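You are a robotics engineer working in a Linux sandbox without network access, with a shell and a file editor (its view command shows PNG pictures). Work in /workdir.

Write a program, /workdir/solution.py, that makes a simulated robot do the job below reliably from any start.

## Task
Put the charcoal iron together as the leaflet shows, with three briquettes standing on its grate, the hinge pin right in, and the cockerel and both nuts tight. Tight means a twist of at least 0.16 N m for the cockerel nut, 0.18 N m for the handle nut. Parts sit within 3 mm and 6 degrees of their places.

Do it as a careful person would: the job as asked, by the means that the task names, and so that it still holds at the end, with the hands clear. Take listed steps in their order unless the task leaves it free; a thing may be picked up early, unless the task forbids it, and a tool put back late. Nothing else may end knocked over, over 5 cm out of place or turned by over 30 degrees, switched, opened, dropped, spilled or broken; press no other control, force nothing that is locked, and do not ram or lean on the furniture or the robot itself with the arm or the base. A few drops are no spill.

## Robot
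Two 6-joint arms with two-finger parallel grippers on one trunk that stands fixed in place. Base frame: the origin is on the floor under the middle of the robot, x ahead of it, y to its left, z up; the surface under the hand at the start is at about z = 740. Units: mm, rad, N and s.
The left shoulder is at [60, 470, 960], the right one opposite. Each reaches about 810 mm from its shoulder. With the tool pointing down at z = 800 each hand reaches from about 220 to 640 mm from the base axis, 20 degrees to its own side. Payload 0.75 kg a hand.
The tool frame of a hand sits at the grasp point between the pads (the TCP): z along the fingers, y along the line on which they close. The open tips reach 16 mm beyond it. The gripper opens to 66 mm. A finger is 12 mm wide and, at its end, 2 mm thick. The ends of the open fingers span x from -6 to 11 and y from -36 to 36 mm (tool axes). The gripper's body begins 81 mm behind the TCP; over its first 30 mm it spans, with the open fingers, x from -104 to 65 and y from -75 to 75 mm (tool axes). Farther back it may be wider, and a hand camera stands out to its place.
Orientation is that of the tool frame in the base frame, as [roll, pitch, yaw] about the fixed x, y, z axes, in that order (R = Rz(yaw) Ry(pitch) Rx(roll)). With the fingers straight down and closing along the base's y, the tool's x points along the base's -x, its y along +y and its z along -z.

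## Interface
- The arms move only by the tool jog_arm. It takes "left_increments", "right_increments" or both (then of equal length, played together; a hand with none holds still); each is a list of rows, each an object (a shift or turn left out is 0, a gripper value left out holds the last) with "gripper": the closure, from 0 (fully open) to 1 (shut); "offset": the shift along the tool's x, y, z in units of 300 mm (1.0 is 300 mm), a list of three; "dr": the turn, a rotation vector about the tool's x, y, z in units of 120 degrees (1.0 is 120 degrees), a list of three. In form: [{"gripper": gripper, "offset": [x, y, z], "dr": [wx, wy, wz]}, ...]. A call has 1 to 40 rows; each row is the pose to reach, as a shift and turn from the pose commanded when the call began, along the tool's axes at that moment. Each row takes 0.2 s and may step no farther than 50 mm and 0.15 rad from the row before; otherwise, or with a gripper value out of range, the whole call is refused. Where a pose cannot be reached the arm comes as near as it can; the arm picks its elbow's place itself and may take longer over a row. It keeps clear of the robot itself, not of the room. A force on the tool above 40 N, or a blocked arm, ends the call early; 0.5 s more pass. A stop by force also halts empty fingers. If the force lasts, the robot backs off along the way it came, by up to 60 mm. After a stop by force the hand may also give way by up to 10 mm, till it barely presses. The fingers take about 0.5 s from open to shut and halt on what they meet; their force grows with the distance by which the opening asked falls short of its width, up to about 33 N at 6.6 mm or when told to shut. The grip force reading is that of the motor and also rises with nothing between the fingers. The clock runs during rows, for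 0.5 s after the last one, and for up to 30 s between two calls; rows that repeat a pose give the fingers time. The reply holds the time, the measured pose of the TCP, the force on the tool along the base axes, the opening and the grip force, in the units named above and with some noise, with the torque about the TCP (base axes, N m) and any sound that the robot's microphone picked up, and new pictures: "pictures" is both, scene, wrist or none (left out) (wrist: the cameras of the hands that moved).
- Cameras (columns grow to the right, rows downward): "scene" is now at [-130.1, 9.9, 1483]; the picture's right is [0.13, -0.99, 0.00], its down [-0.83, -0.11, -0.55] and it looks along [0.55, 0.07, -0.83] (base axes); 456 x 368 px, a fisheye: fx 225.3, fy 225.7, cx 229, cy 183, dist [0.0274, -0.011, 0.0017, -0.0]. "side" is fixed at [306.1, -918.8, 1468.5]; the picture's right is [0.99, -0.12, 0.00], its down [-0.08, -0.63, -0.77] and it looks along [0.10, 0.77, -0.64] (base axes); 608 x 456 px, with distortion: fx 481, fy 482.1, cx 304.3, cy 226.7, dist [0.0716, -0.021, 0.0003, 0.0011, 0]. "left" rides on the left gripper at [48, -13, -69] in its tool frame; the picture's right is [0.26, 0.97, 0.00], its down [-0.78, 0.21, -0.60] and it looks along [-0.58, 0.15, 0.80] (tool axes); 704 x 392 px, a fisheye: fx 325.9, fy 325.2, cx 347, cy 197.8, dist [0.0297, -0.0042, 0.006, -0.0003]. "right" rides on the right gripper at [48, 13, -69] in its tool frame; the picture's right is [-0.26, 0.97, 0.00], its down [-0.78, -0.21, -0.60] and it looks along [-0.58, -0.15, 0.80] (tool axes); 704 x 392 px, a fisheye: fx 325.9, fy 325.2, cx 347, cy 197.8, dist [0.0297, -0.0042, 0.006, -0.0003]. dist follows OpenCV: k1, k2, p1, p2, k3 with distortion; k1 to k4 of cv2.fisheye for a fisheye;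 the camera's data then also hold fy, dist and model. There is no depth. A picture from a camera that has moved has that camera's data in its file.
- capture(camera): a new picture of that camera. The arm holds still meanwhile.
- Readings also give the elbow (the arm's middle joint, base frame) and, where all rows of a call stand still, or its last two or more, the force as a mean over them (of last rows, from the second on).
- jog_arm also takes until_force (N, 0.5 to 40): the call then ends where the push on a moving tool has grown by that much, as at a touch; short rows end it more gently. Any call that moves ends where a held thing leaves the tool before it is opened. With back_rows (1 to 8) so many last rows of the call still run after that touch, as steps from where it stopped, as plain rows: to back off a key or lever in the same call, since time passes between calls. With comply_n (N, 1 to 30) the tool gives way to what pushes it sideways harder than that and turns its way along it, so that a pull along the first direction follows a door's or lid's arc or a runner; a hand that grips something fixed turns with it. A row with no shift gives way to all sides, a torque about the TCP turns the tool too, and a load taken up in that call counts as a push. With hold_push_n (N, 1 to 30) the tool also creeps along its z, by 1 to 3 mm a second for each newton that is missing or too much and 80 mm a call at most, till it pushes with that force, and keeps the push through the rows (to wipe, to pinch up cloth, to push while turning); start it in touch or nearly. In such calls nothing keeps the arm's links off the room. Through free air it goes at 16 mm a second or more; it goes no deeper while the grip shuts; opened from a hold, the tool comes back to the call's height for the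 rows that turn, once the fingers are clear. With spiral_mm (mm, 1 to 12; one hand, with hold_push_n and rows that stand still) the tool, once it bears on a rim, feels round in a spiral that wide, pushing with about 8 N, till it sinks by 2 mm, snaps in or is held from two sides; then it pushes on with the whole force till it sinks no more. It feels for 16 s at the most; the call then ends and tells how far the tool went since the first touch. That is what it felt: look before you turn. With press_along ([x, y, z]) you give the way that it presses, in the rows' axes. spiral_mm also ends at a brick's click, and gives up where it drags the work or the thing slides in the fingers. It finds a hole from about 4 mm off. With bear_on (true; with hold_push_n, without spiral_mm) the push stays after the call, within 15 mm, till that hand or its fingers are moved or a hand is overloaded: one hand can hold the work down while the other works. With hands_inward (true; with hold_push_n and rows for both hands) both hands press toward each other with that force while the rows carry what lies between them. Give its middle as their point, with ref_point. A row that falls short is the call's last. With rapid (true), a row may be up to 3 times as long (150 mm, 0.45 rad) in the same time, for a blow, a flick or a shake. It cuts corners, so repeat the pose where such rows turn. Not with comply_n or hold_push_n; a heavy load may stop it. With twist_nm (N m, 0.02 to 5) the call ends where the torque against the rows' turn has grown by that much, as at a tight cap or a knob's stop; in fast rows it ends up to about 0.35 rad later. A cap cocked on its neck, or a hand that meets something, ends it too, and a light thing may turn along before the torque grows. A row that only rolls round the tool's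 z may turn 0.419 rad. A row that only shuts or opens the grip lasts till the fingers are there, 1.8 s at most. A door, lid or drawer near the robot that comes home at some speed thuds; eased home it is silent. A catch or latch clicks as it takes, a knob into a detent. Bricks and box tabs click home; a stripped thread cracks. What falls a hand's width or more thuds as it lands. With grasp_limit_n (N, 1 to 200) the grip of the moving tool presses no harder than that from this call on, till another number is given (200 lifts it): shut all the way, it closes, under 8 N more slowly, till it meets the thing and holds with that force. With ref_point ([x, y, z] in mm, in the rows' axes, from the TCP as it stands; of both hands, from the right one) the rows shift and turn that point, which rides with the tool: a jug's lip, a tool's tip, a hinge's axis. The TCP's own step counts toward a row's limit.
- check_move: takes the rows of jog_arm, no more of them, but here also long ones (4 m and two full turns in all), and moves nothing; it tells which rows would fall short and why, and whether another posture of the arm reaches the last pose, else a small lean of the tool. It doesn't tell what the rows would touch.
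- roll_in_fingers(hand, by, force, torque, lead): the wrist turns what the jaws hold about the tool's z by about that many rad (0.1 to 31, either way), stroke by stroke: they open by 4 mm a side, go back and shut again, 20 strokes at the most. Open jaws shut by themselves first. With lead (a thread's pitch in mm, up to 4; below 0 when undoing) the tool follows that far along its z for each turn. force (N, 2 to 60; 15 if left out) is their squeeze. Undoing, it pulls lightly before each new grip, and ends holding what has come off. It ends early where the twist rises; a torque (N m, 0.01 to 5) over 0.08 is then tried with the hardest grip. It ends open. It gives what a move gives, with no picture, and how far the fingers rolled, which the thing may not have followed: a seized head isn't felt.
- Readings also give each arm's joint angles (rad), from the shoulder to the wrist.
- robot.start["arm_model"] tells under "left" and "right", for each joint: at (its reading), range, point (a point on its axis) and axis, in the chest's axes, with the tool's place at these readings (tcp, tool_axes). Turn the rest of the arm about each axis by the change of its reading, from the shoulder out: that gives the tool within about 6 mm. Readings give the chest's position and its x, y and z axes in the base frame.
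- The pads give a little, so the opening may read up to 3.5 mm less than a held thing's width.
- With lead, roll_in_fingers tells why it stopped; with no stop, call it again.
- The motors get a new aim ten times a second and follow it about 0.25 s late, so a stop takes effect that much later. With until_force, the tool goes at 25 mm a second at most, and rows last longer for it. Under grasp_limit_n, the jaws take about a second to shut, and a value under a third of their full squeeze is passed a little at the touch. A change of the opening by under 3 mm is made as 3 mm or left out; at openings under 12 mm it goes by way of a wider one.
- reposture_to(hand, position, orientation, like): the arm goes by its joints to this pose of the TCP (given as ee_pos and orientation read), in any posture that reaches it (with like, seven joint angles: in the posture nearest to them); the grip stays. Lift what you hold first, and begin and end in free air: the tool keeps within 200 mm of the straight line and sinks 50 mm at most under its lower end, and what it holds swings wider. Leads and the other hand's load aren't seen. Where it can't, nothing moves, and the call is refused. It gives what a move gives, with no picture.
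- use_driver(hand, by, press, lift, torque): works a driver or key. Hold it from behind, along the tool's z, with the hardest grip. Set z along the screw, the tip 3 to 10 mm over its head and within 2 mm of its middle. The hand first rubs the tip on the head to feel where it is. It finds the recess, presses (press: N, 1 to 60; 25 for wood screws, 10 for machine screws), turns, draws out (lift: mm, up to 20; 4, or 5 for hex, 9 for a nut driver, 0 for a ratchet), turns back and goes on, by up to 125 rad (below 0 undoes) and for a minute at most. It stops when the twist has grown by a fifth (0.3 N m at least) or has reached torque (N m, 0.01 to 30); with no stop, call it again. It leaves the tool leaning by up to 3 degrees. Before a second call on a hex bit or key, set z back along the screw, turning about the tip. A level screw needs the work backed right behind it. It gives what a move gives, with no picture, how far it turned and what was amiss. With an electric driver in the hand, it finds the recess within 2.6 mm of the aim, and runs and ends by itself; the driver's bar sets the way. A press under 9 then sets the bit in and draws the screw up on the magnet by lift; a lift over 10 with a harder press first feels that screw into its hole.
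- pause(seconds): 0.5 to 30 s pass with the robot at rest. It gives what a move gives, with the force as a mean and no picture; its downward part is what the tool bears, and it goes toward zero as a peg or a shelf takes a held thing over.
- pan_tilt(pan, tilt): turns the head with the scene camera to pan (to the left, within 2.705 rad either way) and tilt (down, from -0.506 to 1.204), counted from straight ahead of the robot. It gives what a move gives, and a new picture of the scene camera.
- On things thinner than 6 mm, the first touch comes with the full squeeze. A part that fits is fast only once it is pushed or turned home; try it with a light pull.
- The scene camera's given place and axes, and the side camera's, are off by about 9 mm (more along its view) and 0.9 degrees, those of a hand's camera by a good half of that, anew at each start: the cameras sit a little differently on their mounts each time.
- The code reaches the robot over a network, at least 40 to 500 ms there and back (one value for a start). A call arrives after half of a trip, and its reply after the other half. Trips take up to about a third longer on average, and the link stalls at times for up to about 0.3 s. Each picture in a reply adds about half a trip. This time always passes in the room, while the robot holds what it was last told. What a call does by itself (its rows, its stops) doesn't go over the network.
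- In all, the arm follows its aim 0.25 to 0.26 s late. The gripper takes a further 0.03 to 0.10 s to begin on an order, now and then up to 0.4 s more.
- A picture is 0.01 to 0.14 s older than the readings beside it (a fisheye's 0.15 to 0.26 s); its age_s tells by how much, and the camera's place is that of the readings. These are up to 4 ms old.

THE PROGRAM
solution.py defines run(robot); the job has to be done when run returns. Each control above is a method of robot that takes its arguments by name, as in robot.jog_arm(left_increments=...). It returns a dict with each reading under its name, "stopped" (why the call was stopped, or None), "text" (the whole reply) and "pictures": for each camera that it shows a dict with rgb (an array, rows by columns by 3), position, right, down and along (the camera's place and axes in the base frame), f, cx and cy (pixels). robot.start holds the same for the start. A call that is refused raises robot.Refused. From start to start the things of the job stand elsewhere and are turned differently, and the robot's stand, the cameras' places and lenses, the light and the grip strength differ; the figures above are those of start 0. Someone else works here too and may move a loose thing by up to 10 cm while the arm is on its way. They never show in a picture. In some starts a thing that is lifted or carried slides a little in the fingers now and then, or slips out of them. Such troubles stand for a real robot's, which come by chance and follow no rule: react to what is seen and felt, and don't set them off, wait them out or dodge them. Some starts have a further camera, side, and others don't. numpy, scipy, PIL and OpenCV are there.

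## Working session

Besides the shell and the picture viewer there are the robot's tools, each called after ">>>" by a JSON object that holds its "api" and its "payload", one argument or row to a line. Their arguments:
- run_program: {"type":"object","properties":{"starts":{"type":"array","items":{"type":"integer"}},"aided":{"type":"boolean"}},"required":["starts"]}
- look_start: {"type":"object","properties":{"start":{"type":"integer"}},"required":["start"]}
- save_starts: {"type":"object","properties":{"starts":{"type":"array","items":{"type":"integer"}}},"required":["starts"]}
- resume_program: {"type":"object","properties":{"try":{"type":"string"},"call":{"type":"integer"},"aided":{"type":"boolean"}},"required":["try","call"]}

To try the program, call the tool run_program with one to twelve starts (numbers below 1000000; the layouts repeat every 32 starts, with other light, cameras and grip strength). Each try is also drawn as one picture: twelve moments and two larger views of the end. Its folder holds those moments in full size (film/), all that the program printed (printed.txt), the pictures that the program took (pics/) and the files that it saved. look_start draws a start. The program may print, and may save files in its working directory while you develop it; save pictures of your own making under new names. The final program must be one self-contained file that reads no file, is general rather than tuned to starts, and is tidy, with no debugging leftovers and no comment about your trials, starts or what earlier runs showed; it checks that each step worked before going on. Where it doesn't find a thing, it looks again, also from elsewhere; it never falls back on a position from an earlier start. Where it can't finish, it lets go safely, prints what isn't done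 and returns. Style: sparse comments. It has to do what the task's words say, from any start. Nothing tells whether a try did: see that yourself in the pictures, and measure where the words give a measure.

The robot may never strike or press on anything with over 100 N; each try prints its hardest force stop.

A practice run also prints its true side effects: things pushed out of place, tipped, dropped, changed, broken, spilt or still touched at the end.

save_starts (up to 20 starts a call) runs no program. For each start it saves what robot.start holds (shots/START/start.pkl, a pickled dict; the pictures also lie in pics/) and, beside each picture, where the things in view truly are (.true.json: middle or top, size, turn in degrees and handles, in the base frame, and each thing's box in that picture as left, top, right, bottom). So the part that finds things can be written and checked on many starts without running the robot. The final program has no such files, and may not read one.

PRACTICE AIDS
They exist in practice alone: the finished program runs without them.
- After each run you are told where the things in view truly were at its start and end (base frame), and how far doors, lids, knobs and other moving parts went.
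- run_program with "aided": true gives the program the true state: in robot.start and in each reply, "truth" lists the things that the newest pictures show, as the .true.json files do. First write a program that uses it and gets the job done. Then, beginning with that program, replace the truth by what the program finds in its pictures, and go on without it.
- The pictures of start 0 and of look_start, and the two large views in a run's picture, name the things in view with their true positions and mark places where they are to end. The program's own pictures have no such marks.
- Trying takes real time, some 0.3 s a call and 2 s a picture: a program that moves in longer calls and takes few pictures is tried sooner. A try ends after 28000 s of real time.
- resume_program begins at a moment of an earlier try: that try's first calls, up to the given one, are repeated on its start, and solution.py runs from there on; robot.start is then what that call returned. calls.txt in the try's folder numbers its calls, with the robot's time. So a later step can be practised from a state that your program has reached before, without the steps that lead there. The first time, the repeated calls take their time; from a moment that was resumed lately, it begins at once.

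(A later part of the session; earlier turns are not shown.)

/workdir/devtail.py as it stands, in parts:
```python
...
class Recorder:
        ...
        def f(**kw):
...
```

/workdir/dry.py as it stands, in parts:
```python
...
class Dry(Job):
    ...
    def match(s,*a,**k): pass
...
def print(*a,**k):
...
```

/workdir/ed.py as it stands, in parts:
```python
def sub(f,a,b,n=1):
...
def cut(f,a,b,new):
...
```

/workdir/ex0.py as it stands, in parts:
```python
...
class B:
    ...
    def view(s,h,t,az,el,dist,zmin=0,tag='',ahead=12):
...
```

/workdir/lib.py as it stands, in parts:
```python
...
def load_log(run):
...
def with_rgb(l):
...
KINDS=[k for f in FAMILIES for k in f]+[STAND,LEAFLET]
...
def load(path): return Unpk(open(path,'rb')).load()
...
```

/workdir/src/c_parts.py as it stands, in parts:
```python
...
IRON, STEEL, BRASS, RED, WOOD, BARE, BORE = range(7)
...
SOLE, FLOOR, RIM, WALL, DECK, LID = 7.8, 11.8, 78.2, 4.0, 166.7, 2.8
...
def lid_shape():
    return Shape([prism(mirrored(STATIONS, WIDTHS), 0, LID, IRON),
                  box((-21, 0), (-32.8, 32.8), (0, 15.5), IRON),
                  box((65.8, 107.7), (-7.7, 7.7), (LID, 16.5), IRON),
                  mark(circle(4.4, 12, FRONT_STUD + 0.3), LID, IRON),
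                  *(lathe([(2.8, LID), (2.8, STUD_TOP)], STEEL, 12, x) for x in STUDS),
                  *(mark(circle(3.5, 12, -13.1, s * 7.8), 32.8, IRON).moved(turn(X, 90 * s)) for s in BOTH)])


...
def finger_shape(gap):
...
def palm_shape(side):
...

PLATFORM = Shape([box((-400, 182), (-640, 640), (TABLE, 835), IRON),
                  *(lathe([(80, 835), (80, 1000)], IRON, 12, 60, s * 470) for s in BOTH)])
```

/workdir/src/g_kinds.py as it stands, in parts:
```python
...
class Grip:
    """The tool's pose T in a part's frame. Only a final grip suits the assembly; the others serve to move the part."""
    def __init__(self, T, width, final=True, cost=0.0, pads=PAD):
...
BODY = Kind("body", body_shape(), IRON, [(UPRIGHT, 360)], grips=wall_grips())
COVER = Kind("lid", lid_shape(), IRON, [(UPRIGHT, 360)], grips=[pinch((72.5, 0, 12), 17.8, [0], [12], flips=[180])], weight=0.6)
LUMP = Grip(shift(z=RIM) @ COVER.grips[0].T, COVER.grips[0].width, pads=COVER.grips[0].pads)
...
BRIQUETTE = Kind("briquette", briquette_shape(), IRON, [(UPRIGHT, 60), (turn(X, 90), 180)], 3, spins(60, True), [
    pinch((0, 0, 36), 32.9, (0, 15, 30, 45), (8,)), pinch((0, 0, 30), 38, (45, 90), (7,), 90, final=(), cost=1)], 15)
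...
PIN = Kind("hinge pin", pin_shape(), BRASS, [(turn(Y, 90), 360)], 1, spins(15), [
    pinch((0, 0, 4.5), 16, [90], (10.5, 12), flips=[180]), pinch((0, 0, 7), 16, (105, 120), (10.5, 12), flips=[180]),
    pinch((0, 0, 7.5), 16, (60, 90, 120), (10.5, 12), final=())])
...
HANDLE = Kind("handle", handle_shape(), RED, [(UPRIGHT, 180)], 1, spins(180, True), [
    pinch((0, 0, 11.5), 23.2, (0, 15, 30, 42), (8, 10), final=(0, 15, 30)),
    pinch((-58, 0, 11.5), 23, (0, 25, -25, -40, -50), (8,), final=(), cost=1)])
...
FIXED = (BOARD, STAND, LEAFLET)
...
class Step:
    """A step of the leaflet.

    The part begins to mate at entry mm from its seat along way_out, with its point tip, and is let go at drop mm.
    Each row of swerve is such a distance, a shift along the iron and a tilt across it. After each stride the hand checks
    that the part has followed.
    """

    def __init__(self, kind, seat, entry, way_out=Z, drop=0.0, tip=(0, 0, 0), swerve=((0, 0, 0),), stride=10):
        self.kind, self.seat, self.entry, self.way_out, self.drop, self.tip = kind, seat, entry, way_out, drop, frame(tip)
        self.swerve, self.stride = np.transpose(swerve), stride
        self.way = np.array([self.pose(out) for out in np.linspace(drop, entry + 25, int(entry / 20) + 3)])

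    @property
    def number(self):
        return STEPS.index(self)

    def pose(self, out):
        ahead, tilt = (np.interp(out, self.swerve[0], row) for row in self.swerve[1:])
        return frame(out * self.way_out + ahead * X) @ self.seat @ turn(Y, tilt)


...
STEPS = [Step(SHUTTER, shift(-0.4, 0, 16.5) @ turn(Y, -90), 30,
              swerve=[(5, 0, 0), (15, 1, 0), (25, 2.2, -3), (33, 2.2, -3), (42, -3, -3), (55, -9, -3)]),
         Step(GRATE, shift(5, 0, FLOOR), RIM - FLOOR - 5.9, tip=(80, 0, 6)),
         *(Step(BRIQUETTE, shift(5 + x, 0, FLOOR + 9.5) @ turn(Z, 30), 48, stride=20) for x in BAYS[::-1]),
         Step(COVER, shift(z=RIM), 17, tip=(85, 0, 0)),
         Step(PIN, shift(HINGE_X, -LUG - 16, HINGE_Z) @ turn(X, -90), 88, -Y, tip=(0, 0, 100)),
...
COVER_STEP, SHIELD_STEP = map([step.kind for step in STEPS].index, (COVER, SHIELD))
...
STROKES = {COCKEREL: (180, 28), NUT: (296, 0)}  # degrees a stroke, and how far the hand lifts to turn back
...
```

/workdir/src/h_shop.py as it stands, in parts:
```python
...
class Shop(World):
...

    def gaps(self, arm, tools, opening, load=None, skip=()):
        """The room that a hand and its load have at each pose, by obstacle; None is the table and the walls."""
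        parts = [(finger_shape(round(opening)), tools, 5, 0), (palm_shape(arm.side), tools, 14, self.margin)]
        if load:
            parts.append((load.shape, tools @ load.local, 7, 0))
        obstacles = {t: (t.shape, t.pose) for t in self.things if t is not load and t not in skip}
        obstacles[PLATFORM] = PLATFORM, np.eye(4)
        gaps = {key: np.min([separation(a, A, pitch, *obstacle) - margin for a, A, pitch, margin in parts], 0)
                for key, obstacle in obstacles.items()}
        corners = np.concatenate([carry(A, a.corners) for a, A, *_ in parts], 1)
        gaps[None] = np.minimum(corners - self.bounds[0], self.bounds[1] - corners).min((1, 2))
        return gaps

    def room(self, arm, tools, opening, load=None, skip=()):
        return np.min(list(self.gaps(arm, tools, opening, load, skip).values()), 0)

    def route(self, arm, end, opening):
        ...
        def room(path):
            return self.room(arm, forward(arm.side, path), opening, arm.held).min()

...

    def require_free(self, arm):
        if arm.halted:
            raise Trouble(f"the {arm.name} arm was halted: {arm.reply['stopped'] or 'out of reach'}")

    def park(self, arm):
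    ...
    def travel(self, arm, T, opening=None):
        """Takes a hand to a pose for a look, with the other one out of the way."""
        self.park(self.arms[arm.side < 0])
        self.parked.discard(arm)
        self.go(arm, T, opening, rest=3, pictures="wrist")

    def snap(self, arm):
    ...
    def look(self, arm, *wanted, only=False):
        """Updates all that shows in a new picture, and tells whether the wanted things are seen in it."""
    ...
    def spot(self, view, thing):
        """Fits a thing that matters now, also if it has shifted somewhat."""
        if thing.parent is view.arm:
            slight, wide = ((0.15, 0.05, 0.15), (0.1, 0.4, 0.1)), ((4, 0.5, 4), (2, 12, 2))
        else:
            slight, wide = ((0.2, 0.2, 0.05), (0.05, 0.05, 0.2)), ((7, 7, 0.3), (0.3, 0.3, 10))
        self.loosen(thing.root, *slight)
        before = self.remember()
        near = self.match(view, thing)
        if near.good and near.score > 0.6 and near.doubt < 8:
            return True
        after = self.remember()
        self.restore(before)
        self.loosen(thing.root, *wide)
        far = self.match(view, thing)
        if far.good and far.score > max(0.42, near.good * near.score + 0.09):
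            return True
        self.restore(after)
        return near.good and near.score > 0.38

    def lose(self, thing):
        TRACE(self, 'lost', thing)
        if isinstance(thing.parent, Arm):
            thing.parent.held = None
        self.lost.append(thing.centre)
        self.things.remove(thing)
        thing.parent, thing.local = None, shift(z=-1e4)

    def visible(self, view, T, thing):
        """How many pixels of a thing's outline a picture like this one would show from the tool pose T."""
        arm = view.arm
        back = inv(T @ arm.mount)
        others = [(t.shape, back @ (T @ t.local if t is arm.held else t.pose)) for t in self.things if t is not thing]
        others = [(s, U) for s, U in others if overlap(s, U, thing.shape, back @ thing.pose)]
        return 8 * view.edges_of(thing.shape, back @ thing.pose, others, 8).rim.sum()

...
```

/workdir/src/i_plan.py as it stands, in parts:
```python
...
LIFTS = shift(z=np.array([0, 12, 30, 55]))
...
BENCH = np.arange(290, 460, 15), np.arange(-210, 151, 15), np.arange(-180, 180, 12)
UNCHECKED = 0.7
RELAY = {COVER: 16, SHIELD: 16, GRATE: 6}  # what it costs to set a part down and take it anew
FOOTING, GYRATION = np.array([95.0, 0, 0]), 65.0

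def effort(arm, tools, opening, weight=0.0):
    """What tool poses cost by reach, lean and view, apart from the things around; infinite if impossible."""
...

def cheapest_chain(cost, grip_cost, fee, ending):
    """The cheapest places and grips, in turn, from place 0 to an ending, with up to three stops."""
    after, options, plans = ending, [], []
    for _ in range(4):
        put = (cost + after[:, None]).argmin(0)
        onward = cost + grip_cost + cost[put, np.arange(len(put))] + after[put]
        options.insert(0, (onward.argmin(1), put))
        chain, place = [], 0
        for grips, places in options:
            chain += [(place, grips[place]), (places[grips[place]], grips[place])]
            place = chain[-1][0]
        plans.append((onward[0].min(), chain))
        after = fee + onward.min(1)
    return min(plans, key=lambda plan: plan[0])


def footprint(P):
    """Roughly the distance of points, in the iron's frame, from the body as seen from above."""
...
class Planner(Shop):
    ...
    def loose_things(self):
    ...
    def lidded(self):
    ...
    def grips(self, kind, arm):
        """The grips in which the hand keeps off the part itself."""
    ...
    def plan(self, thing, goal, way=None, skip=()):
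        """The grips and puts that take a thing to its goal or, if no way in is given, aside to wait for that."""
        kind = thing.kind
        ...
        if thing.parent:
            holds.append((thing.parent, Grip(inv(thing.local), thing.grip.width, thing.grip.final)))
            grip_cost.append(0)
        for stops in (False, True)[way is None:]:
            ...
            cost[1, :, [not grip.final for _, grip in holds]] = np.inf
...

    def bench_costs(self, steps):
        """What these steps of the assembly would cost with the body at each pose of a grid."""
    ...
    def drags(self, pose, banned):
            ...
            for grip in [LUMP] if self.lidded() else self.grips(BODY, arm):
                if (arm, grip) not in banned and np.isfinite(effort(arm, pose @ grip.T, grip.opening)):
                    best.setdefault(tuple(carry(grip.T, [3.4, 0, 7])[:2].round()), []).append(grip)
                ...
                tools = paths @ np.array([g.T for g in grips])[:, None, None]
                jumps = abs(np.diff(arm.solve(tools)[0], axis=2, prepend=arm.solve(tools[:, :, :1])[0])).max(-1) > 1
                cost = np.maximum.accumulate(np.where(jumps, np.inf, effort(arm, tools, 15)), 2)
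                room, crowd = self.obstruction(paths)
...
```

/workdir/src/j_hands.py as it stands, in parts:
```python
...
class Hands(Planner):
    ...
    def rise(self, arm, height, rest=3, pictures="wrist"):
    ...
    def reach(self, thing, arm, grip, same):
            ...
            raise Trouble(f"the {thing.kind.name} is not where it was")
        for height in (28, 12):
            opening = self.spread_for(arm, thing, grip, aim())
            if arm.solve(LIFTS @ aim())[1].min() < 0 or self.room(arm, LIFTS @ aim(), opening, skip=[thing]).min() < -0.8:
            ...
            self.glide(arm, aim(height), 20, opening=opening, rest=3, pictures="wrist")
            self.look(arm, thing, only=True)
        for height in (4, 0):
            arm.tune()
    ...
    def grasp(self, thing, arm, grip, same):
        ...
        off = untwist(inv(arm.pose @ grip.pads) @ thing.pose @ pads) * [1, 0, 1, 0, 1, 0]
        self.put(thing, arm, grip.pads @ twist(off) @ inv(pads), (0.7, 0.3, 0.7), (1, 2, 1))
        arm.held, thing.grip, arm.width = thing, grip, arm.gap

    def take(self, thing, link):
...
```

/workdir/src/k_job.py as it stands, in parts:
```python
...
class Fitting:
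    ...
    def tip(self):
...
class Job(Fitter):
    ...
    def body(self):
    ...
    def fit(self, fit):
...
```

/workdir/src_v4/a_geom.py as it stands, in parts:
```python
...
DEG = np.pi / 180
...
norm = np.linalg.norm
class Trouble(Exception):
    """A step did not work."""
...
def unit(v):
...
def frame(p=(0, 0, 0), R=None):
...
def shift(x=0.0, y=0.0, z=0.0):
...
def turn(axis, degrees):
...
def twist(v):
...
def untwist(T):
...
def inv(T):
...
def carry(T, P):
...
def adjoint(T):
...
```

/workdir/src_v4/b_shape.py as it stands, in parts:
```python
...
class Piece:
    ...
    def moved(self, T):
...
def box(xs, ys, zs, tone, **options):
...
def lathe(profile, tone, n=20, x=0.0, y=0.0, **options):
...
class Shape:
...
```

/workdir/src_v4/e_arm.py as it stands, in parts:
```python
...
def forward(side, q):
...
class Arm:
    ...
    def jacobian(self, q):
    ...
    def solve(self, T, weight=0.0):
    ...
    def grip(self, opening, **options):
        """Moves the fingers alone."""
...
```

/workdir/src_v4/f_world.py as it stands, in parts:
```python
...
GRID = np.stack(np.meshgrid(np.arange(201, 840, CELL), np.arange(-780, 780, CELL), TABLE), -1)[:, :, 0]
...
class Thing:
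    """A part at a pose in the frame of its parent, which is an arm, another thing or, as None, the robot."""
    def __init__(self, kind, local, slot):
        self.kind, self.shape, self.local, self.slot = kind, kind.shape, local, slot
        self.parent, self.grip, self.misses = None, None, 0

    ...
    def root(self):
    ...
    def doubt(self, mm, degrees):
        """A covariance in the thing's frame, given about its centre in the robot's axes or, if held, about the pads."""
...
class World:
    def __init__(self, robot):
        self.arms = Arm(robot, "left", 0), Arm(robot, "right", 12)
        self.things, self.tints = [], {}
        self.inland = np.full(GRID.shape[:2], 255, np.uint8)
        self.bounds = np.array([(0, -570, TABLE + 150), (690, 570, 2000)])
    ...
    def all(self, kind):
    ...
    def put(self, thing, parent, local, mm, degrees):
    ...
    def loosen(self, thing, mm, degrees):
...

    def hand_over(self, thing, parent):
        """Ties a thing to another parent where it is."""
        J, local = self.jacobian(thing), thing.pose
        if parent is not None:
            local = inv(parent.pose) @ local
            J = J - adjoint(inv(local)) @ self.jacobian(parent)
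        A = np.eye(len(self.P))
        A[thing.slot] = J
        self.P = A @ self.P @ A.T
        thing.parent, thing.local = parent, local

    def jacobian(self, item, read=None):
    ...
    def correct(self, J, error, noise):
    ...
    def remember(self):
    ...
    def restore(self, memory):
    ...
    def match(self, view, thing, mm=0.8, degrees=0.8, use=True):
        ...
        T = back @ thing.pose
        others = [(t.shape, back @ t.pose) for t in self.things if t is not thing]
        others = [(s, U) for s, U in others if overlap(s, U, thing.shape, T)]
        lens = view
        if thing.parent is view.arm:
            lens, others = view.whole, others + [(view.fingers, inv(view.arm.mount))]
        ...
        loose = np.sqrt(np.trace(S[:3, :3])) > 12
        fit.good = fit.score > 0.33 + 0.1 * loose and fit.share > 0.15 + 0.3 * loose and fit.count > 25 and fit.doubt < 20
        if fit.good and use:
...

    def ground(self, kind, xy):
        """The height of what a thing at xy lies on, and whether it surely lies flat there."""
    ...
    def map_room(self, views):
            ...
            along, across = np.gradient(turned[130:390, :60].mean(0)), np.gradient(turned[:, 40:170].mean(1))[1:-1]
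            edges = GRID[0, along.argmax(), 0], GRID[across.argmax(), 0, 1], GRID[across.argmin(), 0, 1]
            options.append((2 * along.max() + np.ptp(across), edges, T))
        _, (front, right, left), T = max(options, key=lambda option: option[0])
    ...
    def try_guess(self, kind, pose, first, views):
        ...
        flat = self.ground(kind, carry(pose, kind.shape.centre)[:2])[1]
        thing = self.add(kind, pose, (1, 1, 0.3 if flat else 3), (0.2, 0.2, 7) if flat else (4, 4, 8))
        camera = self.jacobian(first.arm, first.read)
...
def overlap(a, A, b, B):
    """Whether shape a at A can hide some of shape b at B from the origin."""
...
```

```bash
cd /workdir; export OMP_NUM_THREADS=1; grep -A1 -E "^(8|18|27) " dry0.txt | grep -v FAIL | sed -E 's/.*(.{700})$/\1/'; python3 - <<'E'
import pickle,collections,numpy as np
TR=pickle.load(open('truth0.pkl','rb'))
for st in range(32):
    for x in TR[st]:
        if x['name'] in('air shutter',) and x['centre'][2]>748: print(st,x)
E
```

```text
ong :r30 r30 | long :r30 r30 | D392,-22,-26 | D380,-27,-25 | hinge:r0 r0 | hinge:r0 r15 | cocke:r20 r30 r40 r60 r0 r0 | cocke:r20 r30 r40 r60 r0 r0 | cocke:r40 r60 r0 r0 | cocke:r40 r60 r0 r0 | cocke:r0 r0 | cocke:r0 r0 | short:r0 r0 r45 r45 r15 r15 | short:r0 r0 r45 r45 r15 r15 | short:r0 r0 | short:r0 r0 | short:r45 r45 r0 r0 | short:r45 r45 r15 r15 | short:r15 r15 | short:r15 r15 | shiel:r15 r15 | shiel:r15 r15 | long :r0 r0 | long :r0 r0 | long :r15 r15 | long :r15 r15 | handl:l15 l15 | handl:l15 l15 | nut:r0 r0 | nut:r0 r0 | nut:r15 r15 r0 r0 | nut:r15 r15 r0 r0 | !!no free way for the hand | nut:r15 r15 r0 r0 | !!no free way for the hand | nut:r15 r15 r0 r0 | !!no free way for the hand
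--
    lid:l0 l0 | lid:l0 l0 | handl:r0 r0 | handl:r0 r0 | D441,-35,98 | D332,71,100 | shutt:r35 r55 | shutt:r35 r55 | grate:l0 l0 | grate:l0 l0 | briqu:l45 l45 l0 l0 | briqu:l45 l45 l0 l0 | briqu:l0 l0 | briqu:l0 l0 | briqu:l45 l45 l0 l0 | briqu:l45 l45 l0 l0 | briqu:l0 l0 | briqu:l0 l0 | briqu:l0 l0 | briqu:l0 l0 | lid:l0 l0 | lid:l0 l0 | handl:r0 r0 | handl:r0 r0 | !!there is no room to grip the lid | !!there is no room to grip the lid | D316,-28,97 | !!there is no room to grip the lid
--
7,88 | shutt:r35 r55 | shutt:r35 r55 | grate:l0 l0 | grate:l0 l0 | briqu:l15 l15 | briqu:l15 l15 | briqu:l15 l15 l0 l0 | briqu:l15 l15 l0 l0 | briqu:l0 l0 | briqu:l0 l0 | briqu:l0 l0 | briqu:l0 l0 | lid:l0 l0 | lid:l0 l0 | D364,55,87 | hinge:r0 r15 | hinge:r0 r15 | cocke:r34 r60 l25 l25 l0 l0 | cocke:r34 r60 l25 l25 l0 l0 | cocke:l25 l25 l0 l0 | cocke:l25 l25 l0 l0 | cocke:l0 l0 | cocke:l0 l0 | short:r15 r15 | short:r15 r15 | short:l0 l0 | short:l0 l0 | shiel:r40 r40 | shiel:r40 r40 | long :NONE | !!no way was found to bring the long sleeve to its seat | long :NONE | !!no way was found to bring the long sleeve to its seat | long :NONE | !!no way was found to bring the long sleeve to its seat
18 {'name': 'air shutter', 'centre': [395.0, -275.0, 754.0], 'size': [12.0, 42.0, 46.0], 'yaw': -74.0, 'tilt': 90, 'foot_top_z': [748.0, 760.0], 'box': [284, 282, 309, 302]}
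23 {'name': 'air shutter', 'centre': [355.0, -208.0, 751.0], 'size': [12.0, 42.0, 46.0], 'yaw': -90.0, 'tilt': 79, 'foot_top_z': [740.0, 762.0], 'box': [222, 197, 247, 220]}
30 {'name': 'air shutter', 'centre': [399.0, -50.0, 751.0], 'size': [12.0, 42.0, 46.0], 'yaw': -63.0, 'tilt': 90, 'foot_top_z': [740.0, 761.0], 'box': [333, 273, 347, 298]}
31 {'name': 'air shutter', 'centre': [464.0, -281.0, 752.0], 'size': [12.0, 42.0, 46.0], 'yaw': 175.0, 'tilt': 78, 'foot_top_z': [740.0, 764.0]}
```

```bash
cd /workdir; export OMP_NUM_THREADS=1; cat > /tmp/a.py <<'E'
exec(open('lib.py').read())
w=load('dw/8.pkl');a=w.arms[1];t=a.held;step=STEPS[15];body=w.all(BODY)[0];goal=body.pose@step.seat
ch=w.plan(t,goal,body.pose@step.way@inv(goal));print([(l.arm.name,l.pose[:3,3].round()) for l in ch])
T=shift(z=40)@ch[1].pose@inv(t.local);print(a.pose.round(1),a.goal,a.solve(T),T.round(1))
for U in (a.pose,T): print({(k.kind.name if isinstance(k,Thing) else 'tab' if k is None else 'plat'):g.round() for k,g in w.gaps(a,U[None],a.gap,t).items() if g<30})
w=load('dw/18.pkl');body=w.all(BODY)[0]
for a in w.arms:
    U=LIFTS@body.pose@LUMP.T;print(a.name,a.solve(U),{(k.kind.name if isinstance(k,Thing) else 'tab' if k is None else 'plat'):g.round() for k,g in w.gaps(a,U,LUMP.release,skip=[w.lidded()]).items() if g.min()<20})
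E
python3 /tmp/a.py
```

```text
[('right', array([ 550., -510.,  795.])), ('right', array([ 490., -450.,  740.])), ('right', array([ 490., -450.,  740.])), ('right', array([422., -47., 904.]))]
[[   0.3   -1.     0.1  548.5]
 [  -0.9   -0.3   -0.2 -504.3]
 [   0.3   -0.    -1.   813.8]
 [   0.     0.     0.     1. ]] [ 0.03  0.62  1.52 -0.31  0.96 -1.62] (array([ 0.18,  0.55,  1.72, -0.32,  0.94, -1.19]), np.float64(0.6726116364969783)) [[   0.    -1.     0.   490. ]
 [  -1.    -0.    -0.3 -444.1]
 [   0.3    0.    -1.   798.7]
 [   0.     0.     0.     1. ]]
{'tab': array([2.])}
{}
left (array([[ 1.13,  1.04,  0.59, -0.  ,  1.51, -0.32],
       [ 1.13,  1.04,  0.56, -0.  ,  1.54, -0.32],
       [ 1.13,  1.04,  0.5 , -0.  ,  1.61, -0.32],
       [ 1.13,  1.05,  0.4 , -0.  ,  1.7 , -0.32]]), array([ 0.06,  0.04,  0.01, -0.04])) {'grate': array([18., 30., 48., 47.])}
right (array([[1.02, 0.58, 1.46, 0.  , 1.1 , 2.46],
       [1.02, 0.56, 1.45, 0.  , 1.13, 2.46],
       [1.02, 0.54, 1.43, 0.  , 1.18, 2.46],
       [1.02, 0.5 , 1.4 , 0.  , 1.24, 2.46]]), array([0.59, 0.59, 0.59, 0.59])) {'grate': array([18., 30., 48., 47.])}
```

```bash
cd /workdir; export OMP_NUM_THREADS=1; cat src/b_shape.py | sed -n 1,135p; cat >> lib.py <<'E'
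class Unpk3(Unpk2):
    def persistent_load(s,p): return STEPS[p[1]] if p[0]=='T' else [k for k in KINDS if k.name==p[1][0]][0].grips[p[1][1]] if p[0]=='G' else super().persistent_load(p)
    def find_class(s,m,n): return globals()[n] if n=='Fitting' else super().find_class(m,n)
def loadck(run,n):
    w=Unpk3(open(f'/workdir/runs/{run}/ck/{n}.pkl','rb')).load();w.__dict__.setdefault('screens',[]);return w
def cks(run): return sorted(int(os.path.basename(f)[:-4]) for f in glob.glob(f'/workdir/runs/{run}/ck/*.pkl'))
def pictures(w,L,a,b):
    "yields (n,arm) with the logged reply taken, for the calls a<n<=b that have a picture"
    for l in L:
        if a<l['n']<=b:
            r=with_rgb(l)
            for arm in w.arms: arm.take(r)
            for k in r['pictures']:
                if k in('left','right'): yield l['n'],w.arms[k=='right']
E
cat > /tmp/a.py <<'E'
exec(open('lib.py').read())
for run in ('028_start100','028_start119','028_start137'):
    L=load_log(run);C=cks(run)
    c=[n for n in C if (w:=loadck(run,n)) and any(a.held and a.held.kind is COVER for a in w.arms)]
    w=loadck(run,c[0]);lid=w.all(COVER)[0];G=lid.grip
    for n,arm in pictures(w,L,c[0]-1,c[1]+8):
        v=w.snap(arm);f=w.match(v,lid,1.5,1.5,use=False);T=arm.mount@f.T
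        d=untwist(G.T@T);print(run[4:],n,f"{f.score:.2f}",d[:3],d[3:]/DEG,'nose y',carry(G.T@T,[189.,0,0])[1].round(2),'tail y',carry(G.T@T,[-10.,0,0])[1].round(2))
E
python3 /tmp/a.py
```

```text
# Shapes

class Piece:
    """A stack of outlines (counter-clockwise about the stacking direction) joined by facets."""

    def __init__(self, rings, tone, solid=True, drawn=True):
        r = np.array(rings, float)
        nxt = np.roll(r, -1, 1)
        side = unit(np.cross(nxt[1:] - r[:-1], r[1:] - nxt[:-1]))
        cap = unit(np.cross(r - r[:, :1], nxt - r[:, :1]).sum(1))
        faces = np.concatenate([np.broadcast_to(-cap[0], side[:1].shape), side,
                                np.broadcast_to(cap[-1], side[:1].shape)])
        around = np.stack([r, nxt, faces[:-1], faces[1:]], 2).reshape(-1, 4, 3)
        along = np.stack([r[:-1], r[1:], np.roll(side, 1, 1), side], 2).reshape(-1, 4, 3)
        self.edges = np.concatenate([around, along])
        if callable(drawn):
            self.edges = self.edges[drawn(self.edges[:, :2].mean(1))]
        elif not drawn:
            self.edges = self.edges[:0]
        self.sharp = (self.edges[:, 2] * self.edges[:, 3]).sum(1) < 0.78
        self.points = r.reshape(-1, 3) if solid else None
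        self.tone = tone

    def moved(self, T):
        self.edges = np.concatenate([carry(T, self.edges[:, :2]), self.edges[:, 2:] @ T[:3, :3].T], 1)
        if self.points is not None:
            self.points = carry(T, self.points)
        return self


def prism(outline, z0, z1, tone, **options):
    return Piece([[(x, y, z) for x, y in outline] for z in (z0, z1)], tone, **options)


def box(xs, ys, zs, tone, **options):
    (a, b), (c, d) = sorted(xs), sorted(ys)
    return prism([(a, c), (b, c), (b, d), (a, d)], *zs, tone, **options)


def circle(radius, n=20, x=0.0, y=0.0):
    a = np.arange(n) * 2 * np.pi / n
    return np.c_[x + radius * np.cos(a), y + radius * np.sin(a)]


def lathe(profile, tone, n=20, x=0.0, y=0.0, **options):
    return Piece([np.c_[circle(r, n, x, y), np.full(n, z)] for r, z in profile], tone, **options)


def mark(outline, z, tone, closed=True):
    """A line on a face that looks along +z, such as a hole's rim."""
    piece = prism(outline, z - 1, z, tone, solid=False)
    n = len(outline)
    piece.edges = piece.edges[n:2 * n - (not closed)]
    piece.edges[:, 2] = Z
    piece.sharp = np.ones(len(piece.edges), bool)
    return piece


class Shape:
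    def __init__(self, pieces):
        self.edges = np.concatenate([p.edges for p in pieces])
        self.sharp = np.concatenate([p.sharp for p in pieces])
        self.tone = np.concatenate([np.full(len(p.edges), p.tone) for p in pieces])
        self.hulls = [ConvexHull(p.points) for p in pieces if p.points is not None]
        planes = [np.unique(h.equations.round(4), axis=0) for h in self.hulls]
        self.planes = np.concatenate(planes).astype(np.float32)
        self.first = np.cumsum([0] + [len(p) for p in planes[:-1]])
        self.corners = np.concatenate([h.points[h.vertices] for h in self.hulls])
        self.centre = (self.corners.min(0) + self.corners.max(0)) / 2
        self.half = np.ptp(self.corners, axis=0) / 2
        self.radius = norm(self.corners - self.centre, axis=1).max()

    @lru_cache(None)
    def skin(self, pitch):
        """Points all over the surface, about pitch apart."""
        points = [self.corners]
        for hull in self.hulls:
            for a, b, c in hull.points[hull.simplices]:
                n = int(1.5 * max(norm(b - a), norm(c - b), norm(a - c)) / pitch) + 1
                i, j = np.tril_indices(n + 1)
                points.append(a + np.outer(i / n, b - a) + np.outer(j / n, c - b))
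        points = np.concatenate(points)
        points = points[self.depth(points) > -0.5]
        points = points[np.argsort(-norm(points - self.centre, axis=1))]
        return points[np.unique(np.round(points / pitch), axis=0, return_index=True)[1]]

    def depth(self, P):
        """Roughly the distance of points from the shape, negative inside."""
        d = np.float32(P) @ self.planes[:, :3].T + self.planes[:, 3]
        return np.maximum.reduceat(d, self.first, axis=1).min(1)

    def distance(self, P):
        """The least distance of each set of points from the shape, a lower bound where it is large."""
        d = (abs(P - self.centre) - self.half).max(-1)
        near = d < 24
        if near.any():
            d[near] = np.maximum(d[near], self.depth(P[near]))
        return d.min(-1)

    def hides(self, eye, P, grow=-0.25, reach=1.0):
        """Whether the shape lies between the eye and each point."""
        ray = P - eye
        t = np.clip(ray @ (self.centre - eye) / (ray * ray).sum(1), 0, reach)
        near = norm(eye + ray * t[:, None] - self.centre, axis=1) < self.radius + max(grow, 0)
        out = np.zeros(len(P), bool)
        if near.any():
            rate = np.float32(ray[near]) @ self.planes[:, :3].T
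            rate[rate == 0] = 1e-9
            t = np.float32(grow - self.planes[:, :3] @ eye - self.planes[:, 3]) / rate
            enter = np.maximum.reduceat(np.where(rate < 0, t, 0), self.first, axis=1)
            leave = np.minimum.reduceat(np.where(rate > 0, t, reach), self.first, axis=1)
            out[near] = (np.maximum(enter, 0) < np.minimum(leave, reach)).any(1)
        return out

    def seen_edges(self, eye, pitch):
        """Points on the edges that show from the eye, about pitch (rad) apart."""
        a, b, n1, n2 = self.edges.transpose(1, 0, 2)
        sight = eye - (a + b) / 2
        f1, f2 = (n1 * sight).sum(1) > 0, (n2 * sight).sum(1) > 0
        use = np.flatnonzero((f1 != f2) | (self.sharp & f1))
        seen = norm(np.cross(b - a, unit(sight)), axis=1) / norm(sight, axis=1)
        ends = np.cumsum(seen[use]) / pitch
        at = np.arange(0.5, ends[-1], 1.0) if len(use) else np.zeros(0)
        k = np.searchsorted(ends, at)
        e = use[k]
        t = 1 - (ends[k] - at) * pitch / seen[e]
        P = a[e] + (b - a)[e] * t[:, None]
        out = unit(np.cross((b - a)[e], P - eye))
        out *= np.where((out * (n1 + n2)[e]).sum(1) < 0, -1, 1)[:, None]
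        keep = ~self.hides(eye, P)
        beyond = P + out * norm(P - eye, axis=1)[:, None] * 0.005
        rim = (f1 != f2)[e] & ~self.hides(eye, beyond, 0, 9)
        return SimpleNamespace(P=P[keep], out=out[keep], rim=rim[keep], tone=self.tone[e][keep])
start100 282 0.51 [0.9  0.08 0.83] [-1.2   0.56  0.24] nose y 0.84 tail y 0.04
start100 283 0.63 [0.92 0.16 0.96] [-0.14  0.57 -0.13] nose y -0.28 tail y 0.19
start100 284 0.49 [ 1.1  -0.28  1.26] [ 0.13 -0.4   0.88] nose y 2.64 tail y -0.44
start100 285 0.44 [ 1.2  -0.36  1.43] [ 0.22 -0.57  0.96] nose y 2.81 tail y -0.53
start100 288 0.60 [0.96 0.16 0.74] [-0.92  0.45  0.11] nose y 0.51 tail y 0.14
start100 297 0.59 [-0.97 -0.49  5.89] [-1.27  4.2   0.66] nose y 1.54 tail y -0.6
start100 298 0.18 [ 1.84 -0.88 -6.21] [-1.26 -3.69 -0.43] nose y -2.17 tail y -0.81
start100 299 0.44 [-0.59 -0.74  6.48] [0.07 3.25 1.18] nose y 3.15 tail y -0.95
start100 302 0.60 [-0.85 -0.48  5.93] [-1.27  4.24  0.67] nose y 1.59 tail y -0.59
start119 297 0.72 [-1.02 -0.14  0.  ] [0.23 0.06 0.04] nose y -0.01 tail y -0.15
start119 299 0.68 [-0.58  0.05  0.38] [ 0.38  0.31 -0.12] nose y -0.35 tail y 0.07
start119 300 0.42 [-0.94 -0.36  0.25] [ 0.28 -0.34  0.42] nose y 1.03 tail y -0.44
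start119 301 0.59 [-0.45  0.13  0.47] [ 0.4   0.33 -0.15] nose y -0.37 tail y 0.16
start119 304 0.68 [-0.46  0.1   0.42] [ 0.31  0.34 -0.14] nose y -0.36 tail y 0.13
start119 313 0.62 [-1.98 -0.11  5.4 ] [-0.08  4.06 -0.07] nose y -0.35 tail y -0.09
start119 314 0.36 [-1.02  0.03  5.8 ] [-0.31  3.02 -0.55] nose y -1.82 tail y 0.12
start119 315 0.62 [-2.22 -0.11  5.25] [-0.2   4.   -0.05] nose y -0.31 tail y -0.1
start119 318 0.64 [-2.48 -0.21  5.14] [-0.06  3.85  0.  ] nose y -0.21 tail y -0.21
start137 263 0.71 [-0.28  0.14 -0.53] [-0.08 -0.37 -0.18] nose y -0.43 tail y 0.17
start137 265 0.55 [ 0.75  0.8  -0.15] [-0.99 -0.01 -0.27] nose y -0.09 tail y 0.85
start137 266 0.37 [ 0.63 -0.23 -0.01] [-0.85  0.29  0.36] nose y 0.95 tail y -0.3
start137 267 0.39 [ 0.8  -0.31  0.27] [-0.54 -0.14  0.59] nose y 1.64 tail y -0.41
start137 270 0.55 [0.73 0.31 0.  ] [-0.55  0.03 -0.07] nose y 0.09 tail y 0.32
start137 276 0.53 [ 0.56 -0.96  1.68] [-0.71  1.05  1.04] nose y 2.47 tail y -1.14
start137 277 0.42 [0.46 0.03 1.15] [-1.26  1.21  0.2 ] nose y 0.64 tail y 0.0
start137 278 0.43 [ 0.73 -0.33  2.  ] [0.09 0.47 0.87] nose y 2.55 tail y -0.48
start137 281 0.56 [ 0.52 -0.34  1.5 ] [-0.47  1.18  0.41] nose y 1.01 tail y -0.41
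```

```bash
cd /workdir; cp -r src src_v5; cat ed.py; cat > /tmp/e1.py <<'E'
exec(open('/workdir/ed.py').read())
# shapes
sub('c','box((65.8, 107.7), (-7.7, 7.7), (LID, 16.5), IRON),','box((65.8, 107.7), (-8.9, 8.9), (LID, 16.5), IRON, drawn=False),')
sub('c','''PLATFORM = Shape(''','''def hand_shape(gap, side, elbow):
    """A hand with its forearm, which leads to the elbow."""
    wrist = np.array([0, 0, -200.0])
    along = unit(elbow - wrist)
    across = unit(np.cross(along, Y))
    forearm = lathe([(45, -45), (45, 300)], IRON, 8).moved(frame(wrist, np.c_[across, np.cross(along, across), along]))
    return Shape([*finger_shape(gap).pieces, *palm_shape(side).pieces, forearm])


PLATFORM = Shape(''')
sub('b','''    def __init__(self, pieces):
''','''    def __init__(self, pieces):
        self.pieces = pieces
''')
# world
sub('f','''        self.things, self.tints = [], {}
''','''        self.things, self.screens, self.tints = [], [], {}
''')
sub('f','''    def hand_over(self, thing, parent):
        """Ties a thing to another parent where it is."""
        J, local = self.jacobian(thing), thing.pose
        if parent is not None:
            local = inv(parent.pose) @ local
            J = J - adjoint(inv(local)) @ self.jacobian(parent)
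        A = np.eye(len(self.P))
        A[thing.slot] = J
        self.P = A @ self.P @ A.T
        thing.parent, thing.local = parent, local
''','''    def unsettle(self, thing, mm, degrees):
        """Allows for a thing having slid between the pads, or on the table."""
        if isinstance(thing.parent, Arm):
            self.loosen(thing, mm * np.array([1, 0.05, 1]), degrees * np.array([0.1, 1, 0.1 * (thing.kind is not COVER)]))
        else:
            self.loosen(thing.root, mm * np.array([1, 1, 0.1]), degrees * np.array([0.05, 0.05, 1]))
''')
cut('f','''        others = [(t.shape, back @ t.pose) for t in self.things if t is not thing]
''','''        lens = view
''','''        others = [(t.shape, t.pose) for t in self.things if t is not thing] + self.screens
        others = [(s, back @ U) for s, U in others if overlap(s, back @ U, thing.shape, T)]
''')
cut('f','''        fit.good = fit.score > 0.33''','''    def ground(''','''        enough = fit.share > 0.15 + 0.3 * loose or (fit.count > 200 and not loose)
        fit.good = fit.score > 0.33 + 0.1 * loose and enough and fit.count > 25 and fit.doubt < 20
        if fit.good and use:
            def surprise():
                return fit.error @ np.linalg.solve(J @ self.P @ J.T + noise, fit.error)

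            sight = thing.shape.centre - inv(T)[:3, 3]
            noise = fit.noise + thing.doubt(0.15 + 0.0005 * norm(sight), 0.1 + 6 / thing.shape.radius)
            noise[:3, :3] += np.outer(sight, sight) * (0.001 + 0.14 / thing.shape.radius) ** 2
            noise += (thing.parent is view.arm) * thing.doubt((0.2, 0.4, 0.2), (0.6, 0.2, 0.6))
            noise *= max(0.6 / fit.score, 1) ** 2
            if surprise() > 25 and (thing.root is thing or thing.kind is COVER):
                self.unsettle(thing, 2 * mm, 2 * degrees)
            self.correct(J, fit.error, noise * max(surprise() / 15, 1) ** 2)
            view.seen[thing] = fit
        return fit

''')
sub('f','''            edges = GRID[0, along.argmax(), 0], GRID[across.argmax(), 0, 1], GRID[across.argmin(), 0, 1]
            options.append((2 * along.max() + np.ptp(across), edges, T))''','''            across *= abs(GRID[:, 0, 1]) > 480
            edges = GRID[0, along.argmax(), 0], GRID[across[:260].argmax(), 0, 1], GRID[260 + across[260:].argmin(), 0, 1]
            options.append((2 * along.max() + np.ptp(across), edges, T))''')
sub('f','(0.2, 0.2, 7) if flat else (4, 4, 8)','(0.2, 0.2, 7) if flat else (6, 6, 8)')
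sub('f','self.parent, self.grip, self.misses = None, None, 0','self.parent, self.grip, self.misses, self.fumbles = None, None, 0, 0')
# shop
sub('h','def gaps(self, arm, tools, opening, load=None, skip=()):','def gaps(self, arm, tools, opening, load=None, skip=(), leeway=0):')
sub('h','''        obstacles[PLATFORM] = PLATFORM, np.eye(4)
''','''        obstacles.update({shape: (shape, T) for shape, T in [(PLATFORM, np.eye(4)), *self.screens]})
''')
sub('h','gaps[None] = np.minimum(corners - self.bounds[0], self.bounds[1] - corners).min((1, 2))','gaps[None] = (np.minimum(corners - self.bounds[0], self.bounds[1] - corners) + leeway * Y).min((1, 2))')
sub('h','''    def room(self, arm, tools, opening, load=None, skip=()):
        return np.min(list(self.gaps(arm, tools, opening, load, skip).values()), 0)''','''    def room(self, *hand, **options):
        return np.min(list(self.gaps(*hand, **options).values()), 0)''')
sub('h','return self.room(arm, forward(arm.side, path), opening, arm.held).min()','return self.room(arm, forward(arm.side, path), opening, arm.held, leeway=20).min()')
sub('h','''    def require_free(self, arm):''','''    def other(self, arm):
        return self.arms[arm.side < 0]

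    def require_free(self, arm):''')
sub('h','self.park(self.arms[arm.side < 0])','self.park(self.other(arm))')
cut('h','''        if thing.parent is view.arm:
            slight''','''    def lose(''','''        held = isinstance(thing.parent, Arm)
        self.unsettle(thing, 0.2, 0.4 if held else 0.2)
        before = self.remember()
        near = self.match(view, thing)
        if near.good and near.score > 0.6 and near.doubt < 8:
            return True
        after = self.remember()
        self.restore(before)
        self.unsettle(thing, 5 if held else 7, 11)
        far = self.match(view, thing)
        if far.good and far.score > max(0 if held else 0.42, near.score + 0.09):
            return True
        self.restore(after)
        return near.good and near.score > 0.38

''')
sub('h','''        others = [(t.shape, back @ (T @ t.local if t is arm.held else t.pose)) for t in self.things if t is not thing]
        others = [(s, U) for s, U in others if overlap(s, U, thing.shape, back @ thing.pose)]
''','''        others = [(t.shape, T @ t.local if t is arm.held else t.pose) for t in self.things if t is not thing] + self.screens
        others = [(s, back @ U) for s, U in others if overlap(s, back @ U, thing.shape, back @ thing.pose)]
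''')
# planner
sub('i','''            holds.append((thing.parent, Grip(inv(thing.local), thing.grip.width, thing.grip.final)))
''','''            holds.append((thing.parent, Grip(inv(thing.local), thing.grip.width, thing.grip.final and well_held(thing))))
''')
sub('i','''def cheapest_chain(''','''def well_held(thing):
    """Whether a held part may go to its seat without being set down and taken anew."""
    slip = untwist(inv(thing.grip.pads) @ thing.local @ thing.grip.T @ thing.grip.pads)
    mm, degrees = (5, 7) if thing.kind in STROKES else (7, 25)
    return thing.kind in RELAY or (thing.fumbles < 2 and norm(slip[:3]) < mm and norm(slip[3:]) < degrees * DEG)


def cheapest_chain(''')
sub('i','''                if (arm, grip) not in banned and np.isfinite(effort(arm, pose @ grip.T, grip.opening)):''','''                if (arm, grip) not in banned and np.isfinite(effort(arm, LIFTS @ pose @ grip.T, grip.opening)).all():''')
sub('i','''                jumps = abs(np.diff(arm.solve(tools)[0], axis=2, prepend=arm.solve(tools[:, :, :1])[0])).max(-1) > 1
                cost = np.maximum.accumulate(np.where(jumps, np.inf, effort(arm, tools, 15)), 2)''','''                q, slack = arm.solve(LIFTS[-1] @ tools)
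                jumps = abs(np.diff(q, axis=2, prepend=q[:, :, :1])).max(-1) > 1
                cost = np.maximum.accumulate(np.where(jumps | (slack < 0.02), np.inf, effort(arm, tools, 15)), 2)''')
sub('i','''    def bench_costs(self, steps):''','''    def hemmed_in(self, pose):
        """The loose things near this pose of the body that could not be fetched once the iron has grown."""
        real, found = self.things, []
        for thing in self.loose_things():
            if thing.kind not in (PIN, HANDLE) and footprint(carry(inv(pose), thing.centre)) < BERTH:
                step = [s for s in STEPS if s.kind is thing.kind][-1]
                self.things = [t for t in real if t is thing or t.kind in FIXED] + [Thing(BODY, pose, None)]
                self.things += [Thing(s.kind, pose @ s.seat, None) for s in STEPS[COVER_STEP:step.number]]
                found += [thing] * (self.plan(thing, pose @ step.seat, pose @ step.way @ inv(pose @ step.seat)) is None)
                self.things = real
        return found

    def bench_costs(self, steps):''')
sub('i',"            if thing.kind not in (PIN, HANDLE) and footprint","            if footprint")
sub('i','UNCHECKED = 0.7\n','UNCHECKED = 0.7\nBERTH = 110  # nearer to the iron, a loose thing may be hard to get at\n')
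# hands
sub('j','''        for height in (28, 12):
            opening''','''        for height in (28, 12):
            opening''')
sub('j','''            self.look(arm, thing, only=True)
''','''            if not self.look(arm, thing, only=True) and thing.root.kind is not BODY and self.failures[arm, grip] < 1:
                self.rise(arm, 40, pictures="none")
                raise Trouble(f"the {thing.kind.name} seems to have moved")
''')
sub('j','''        self.put(thing, arm, grip.pads @ twist(off) @ inv(pads), (0.7, 0.3, 0.7), (1, 2, 1))
        arm.held, thing.grip, arm.width = thing, grip, arm.gap''','''        play = ((0.7, 0.15, 0.7), (0.5, 1, 0.12)) if thing.kind is COVER else ((0.7, 0.3, 0.7), (1, 2, 1))
        self.put(thing, arm, grip.pads @ twist(off) @ inv(pads), *play)
        arm.held, arm.width, thing.grip, thing.fumbles = thing, arm.gap, grip, 0''')
# steps
sub('g','''    Each row of swerve is such a distance, a shift along the iron and a tilt across it. After each stride the hand checks
    that the part has followed.''','''    Each row of swerve is such a distance, a shift along the iron and a tilt about the tip. After each stride the hand
    checks that the part has followed.''')
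sub('g','@ self.seat @ turn(Y, tilt)','@ self.seat @ self.tip @ turn(Y, tilt) @ inv(self.tip)')
sub('g','''         Step(COVER, shift(z=RIM), 17, tip=(85, 0, 0)),''','''         Step(COVER, shift(0.4, 0, RIM), 20.5, tip=(72, 0, 0), stride=3,
              swerve=[(1, 0, 0), (7, 0, -2.5), (12, -0.4, -2.5), (15.5, 2.5, -2.5)]),''')
sub('g','''Step(BRIQUETTE, shift(5 + x, 0, FLOOR + 9.5) @ turn(Z, 30), 48, stride=20)''','''Step(BRIQUETTE, shift(5 + x, 0, FLOOR + 9.5) @ turn(Z, 30), 48, stride=20)''')
E
python3 /tmp/e1.py; grep -n "hand_over" src/*.py
```

```text
def sub(f,a,b,n=1):
    f=f if '.' in f else [x for x in __import__('glob').glob('/workdir/src/*.py') if x.split('/')[-1][0]==f][0]
    s=open(f).read();assert s.count(a)>=1,(f,a);open(f,'w').write(s.replace(a,b) if n==0 else s.replace(a,b,n))
def cut(f,a,b,new):
    f=f if '.' in f else [x for x in __import__('glob').glob('/workdir/src/*.py') if x.split('/')[-1][0]==f][0]
    s=open(f).read();i=s.index(a);j=s.index(b,i+1) if b else len(s);open(f,'w').write(s[:i]+new+s[j:])
```

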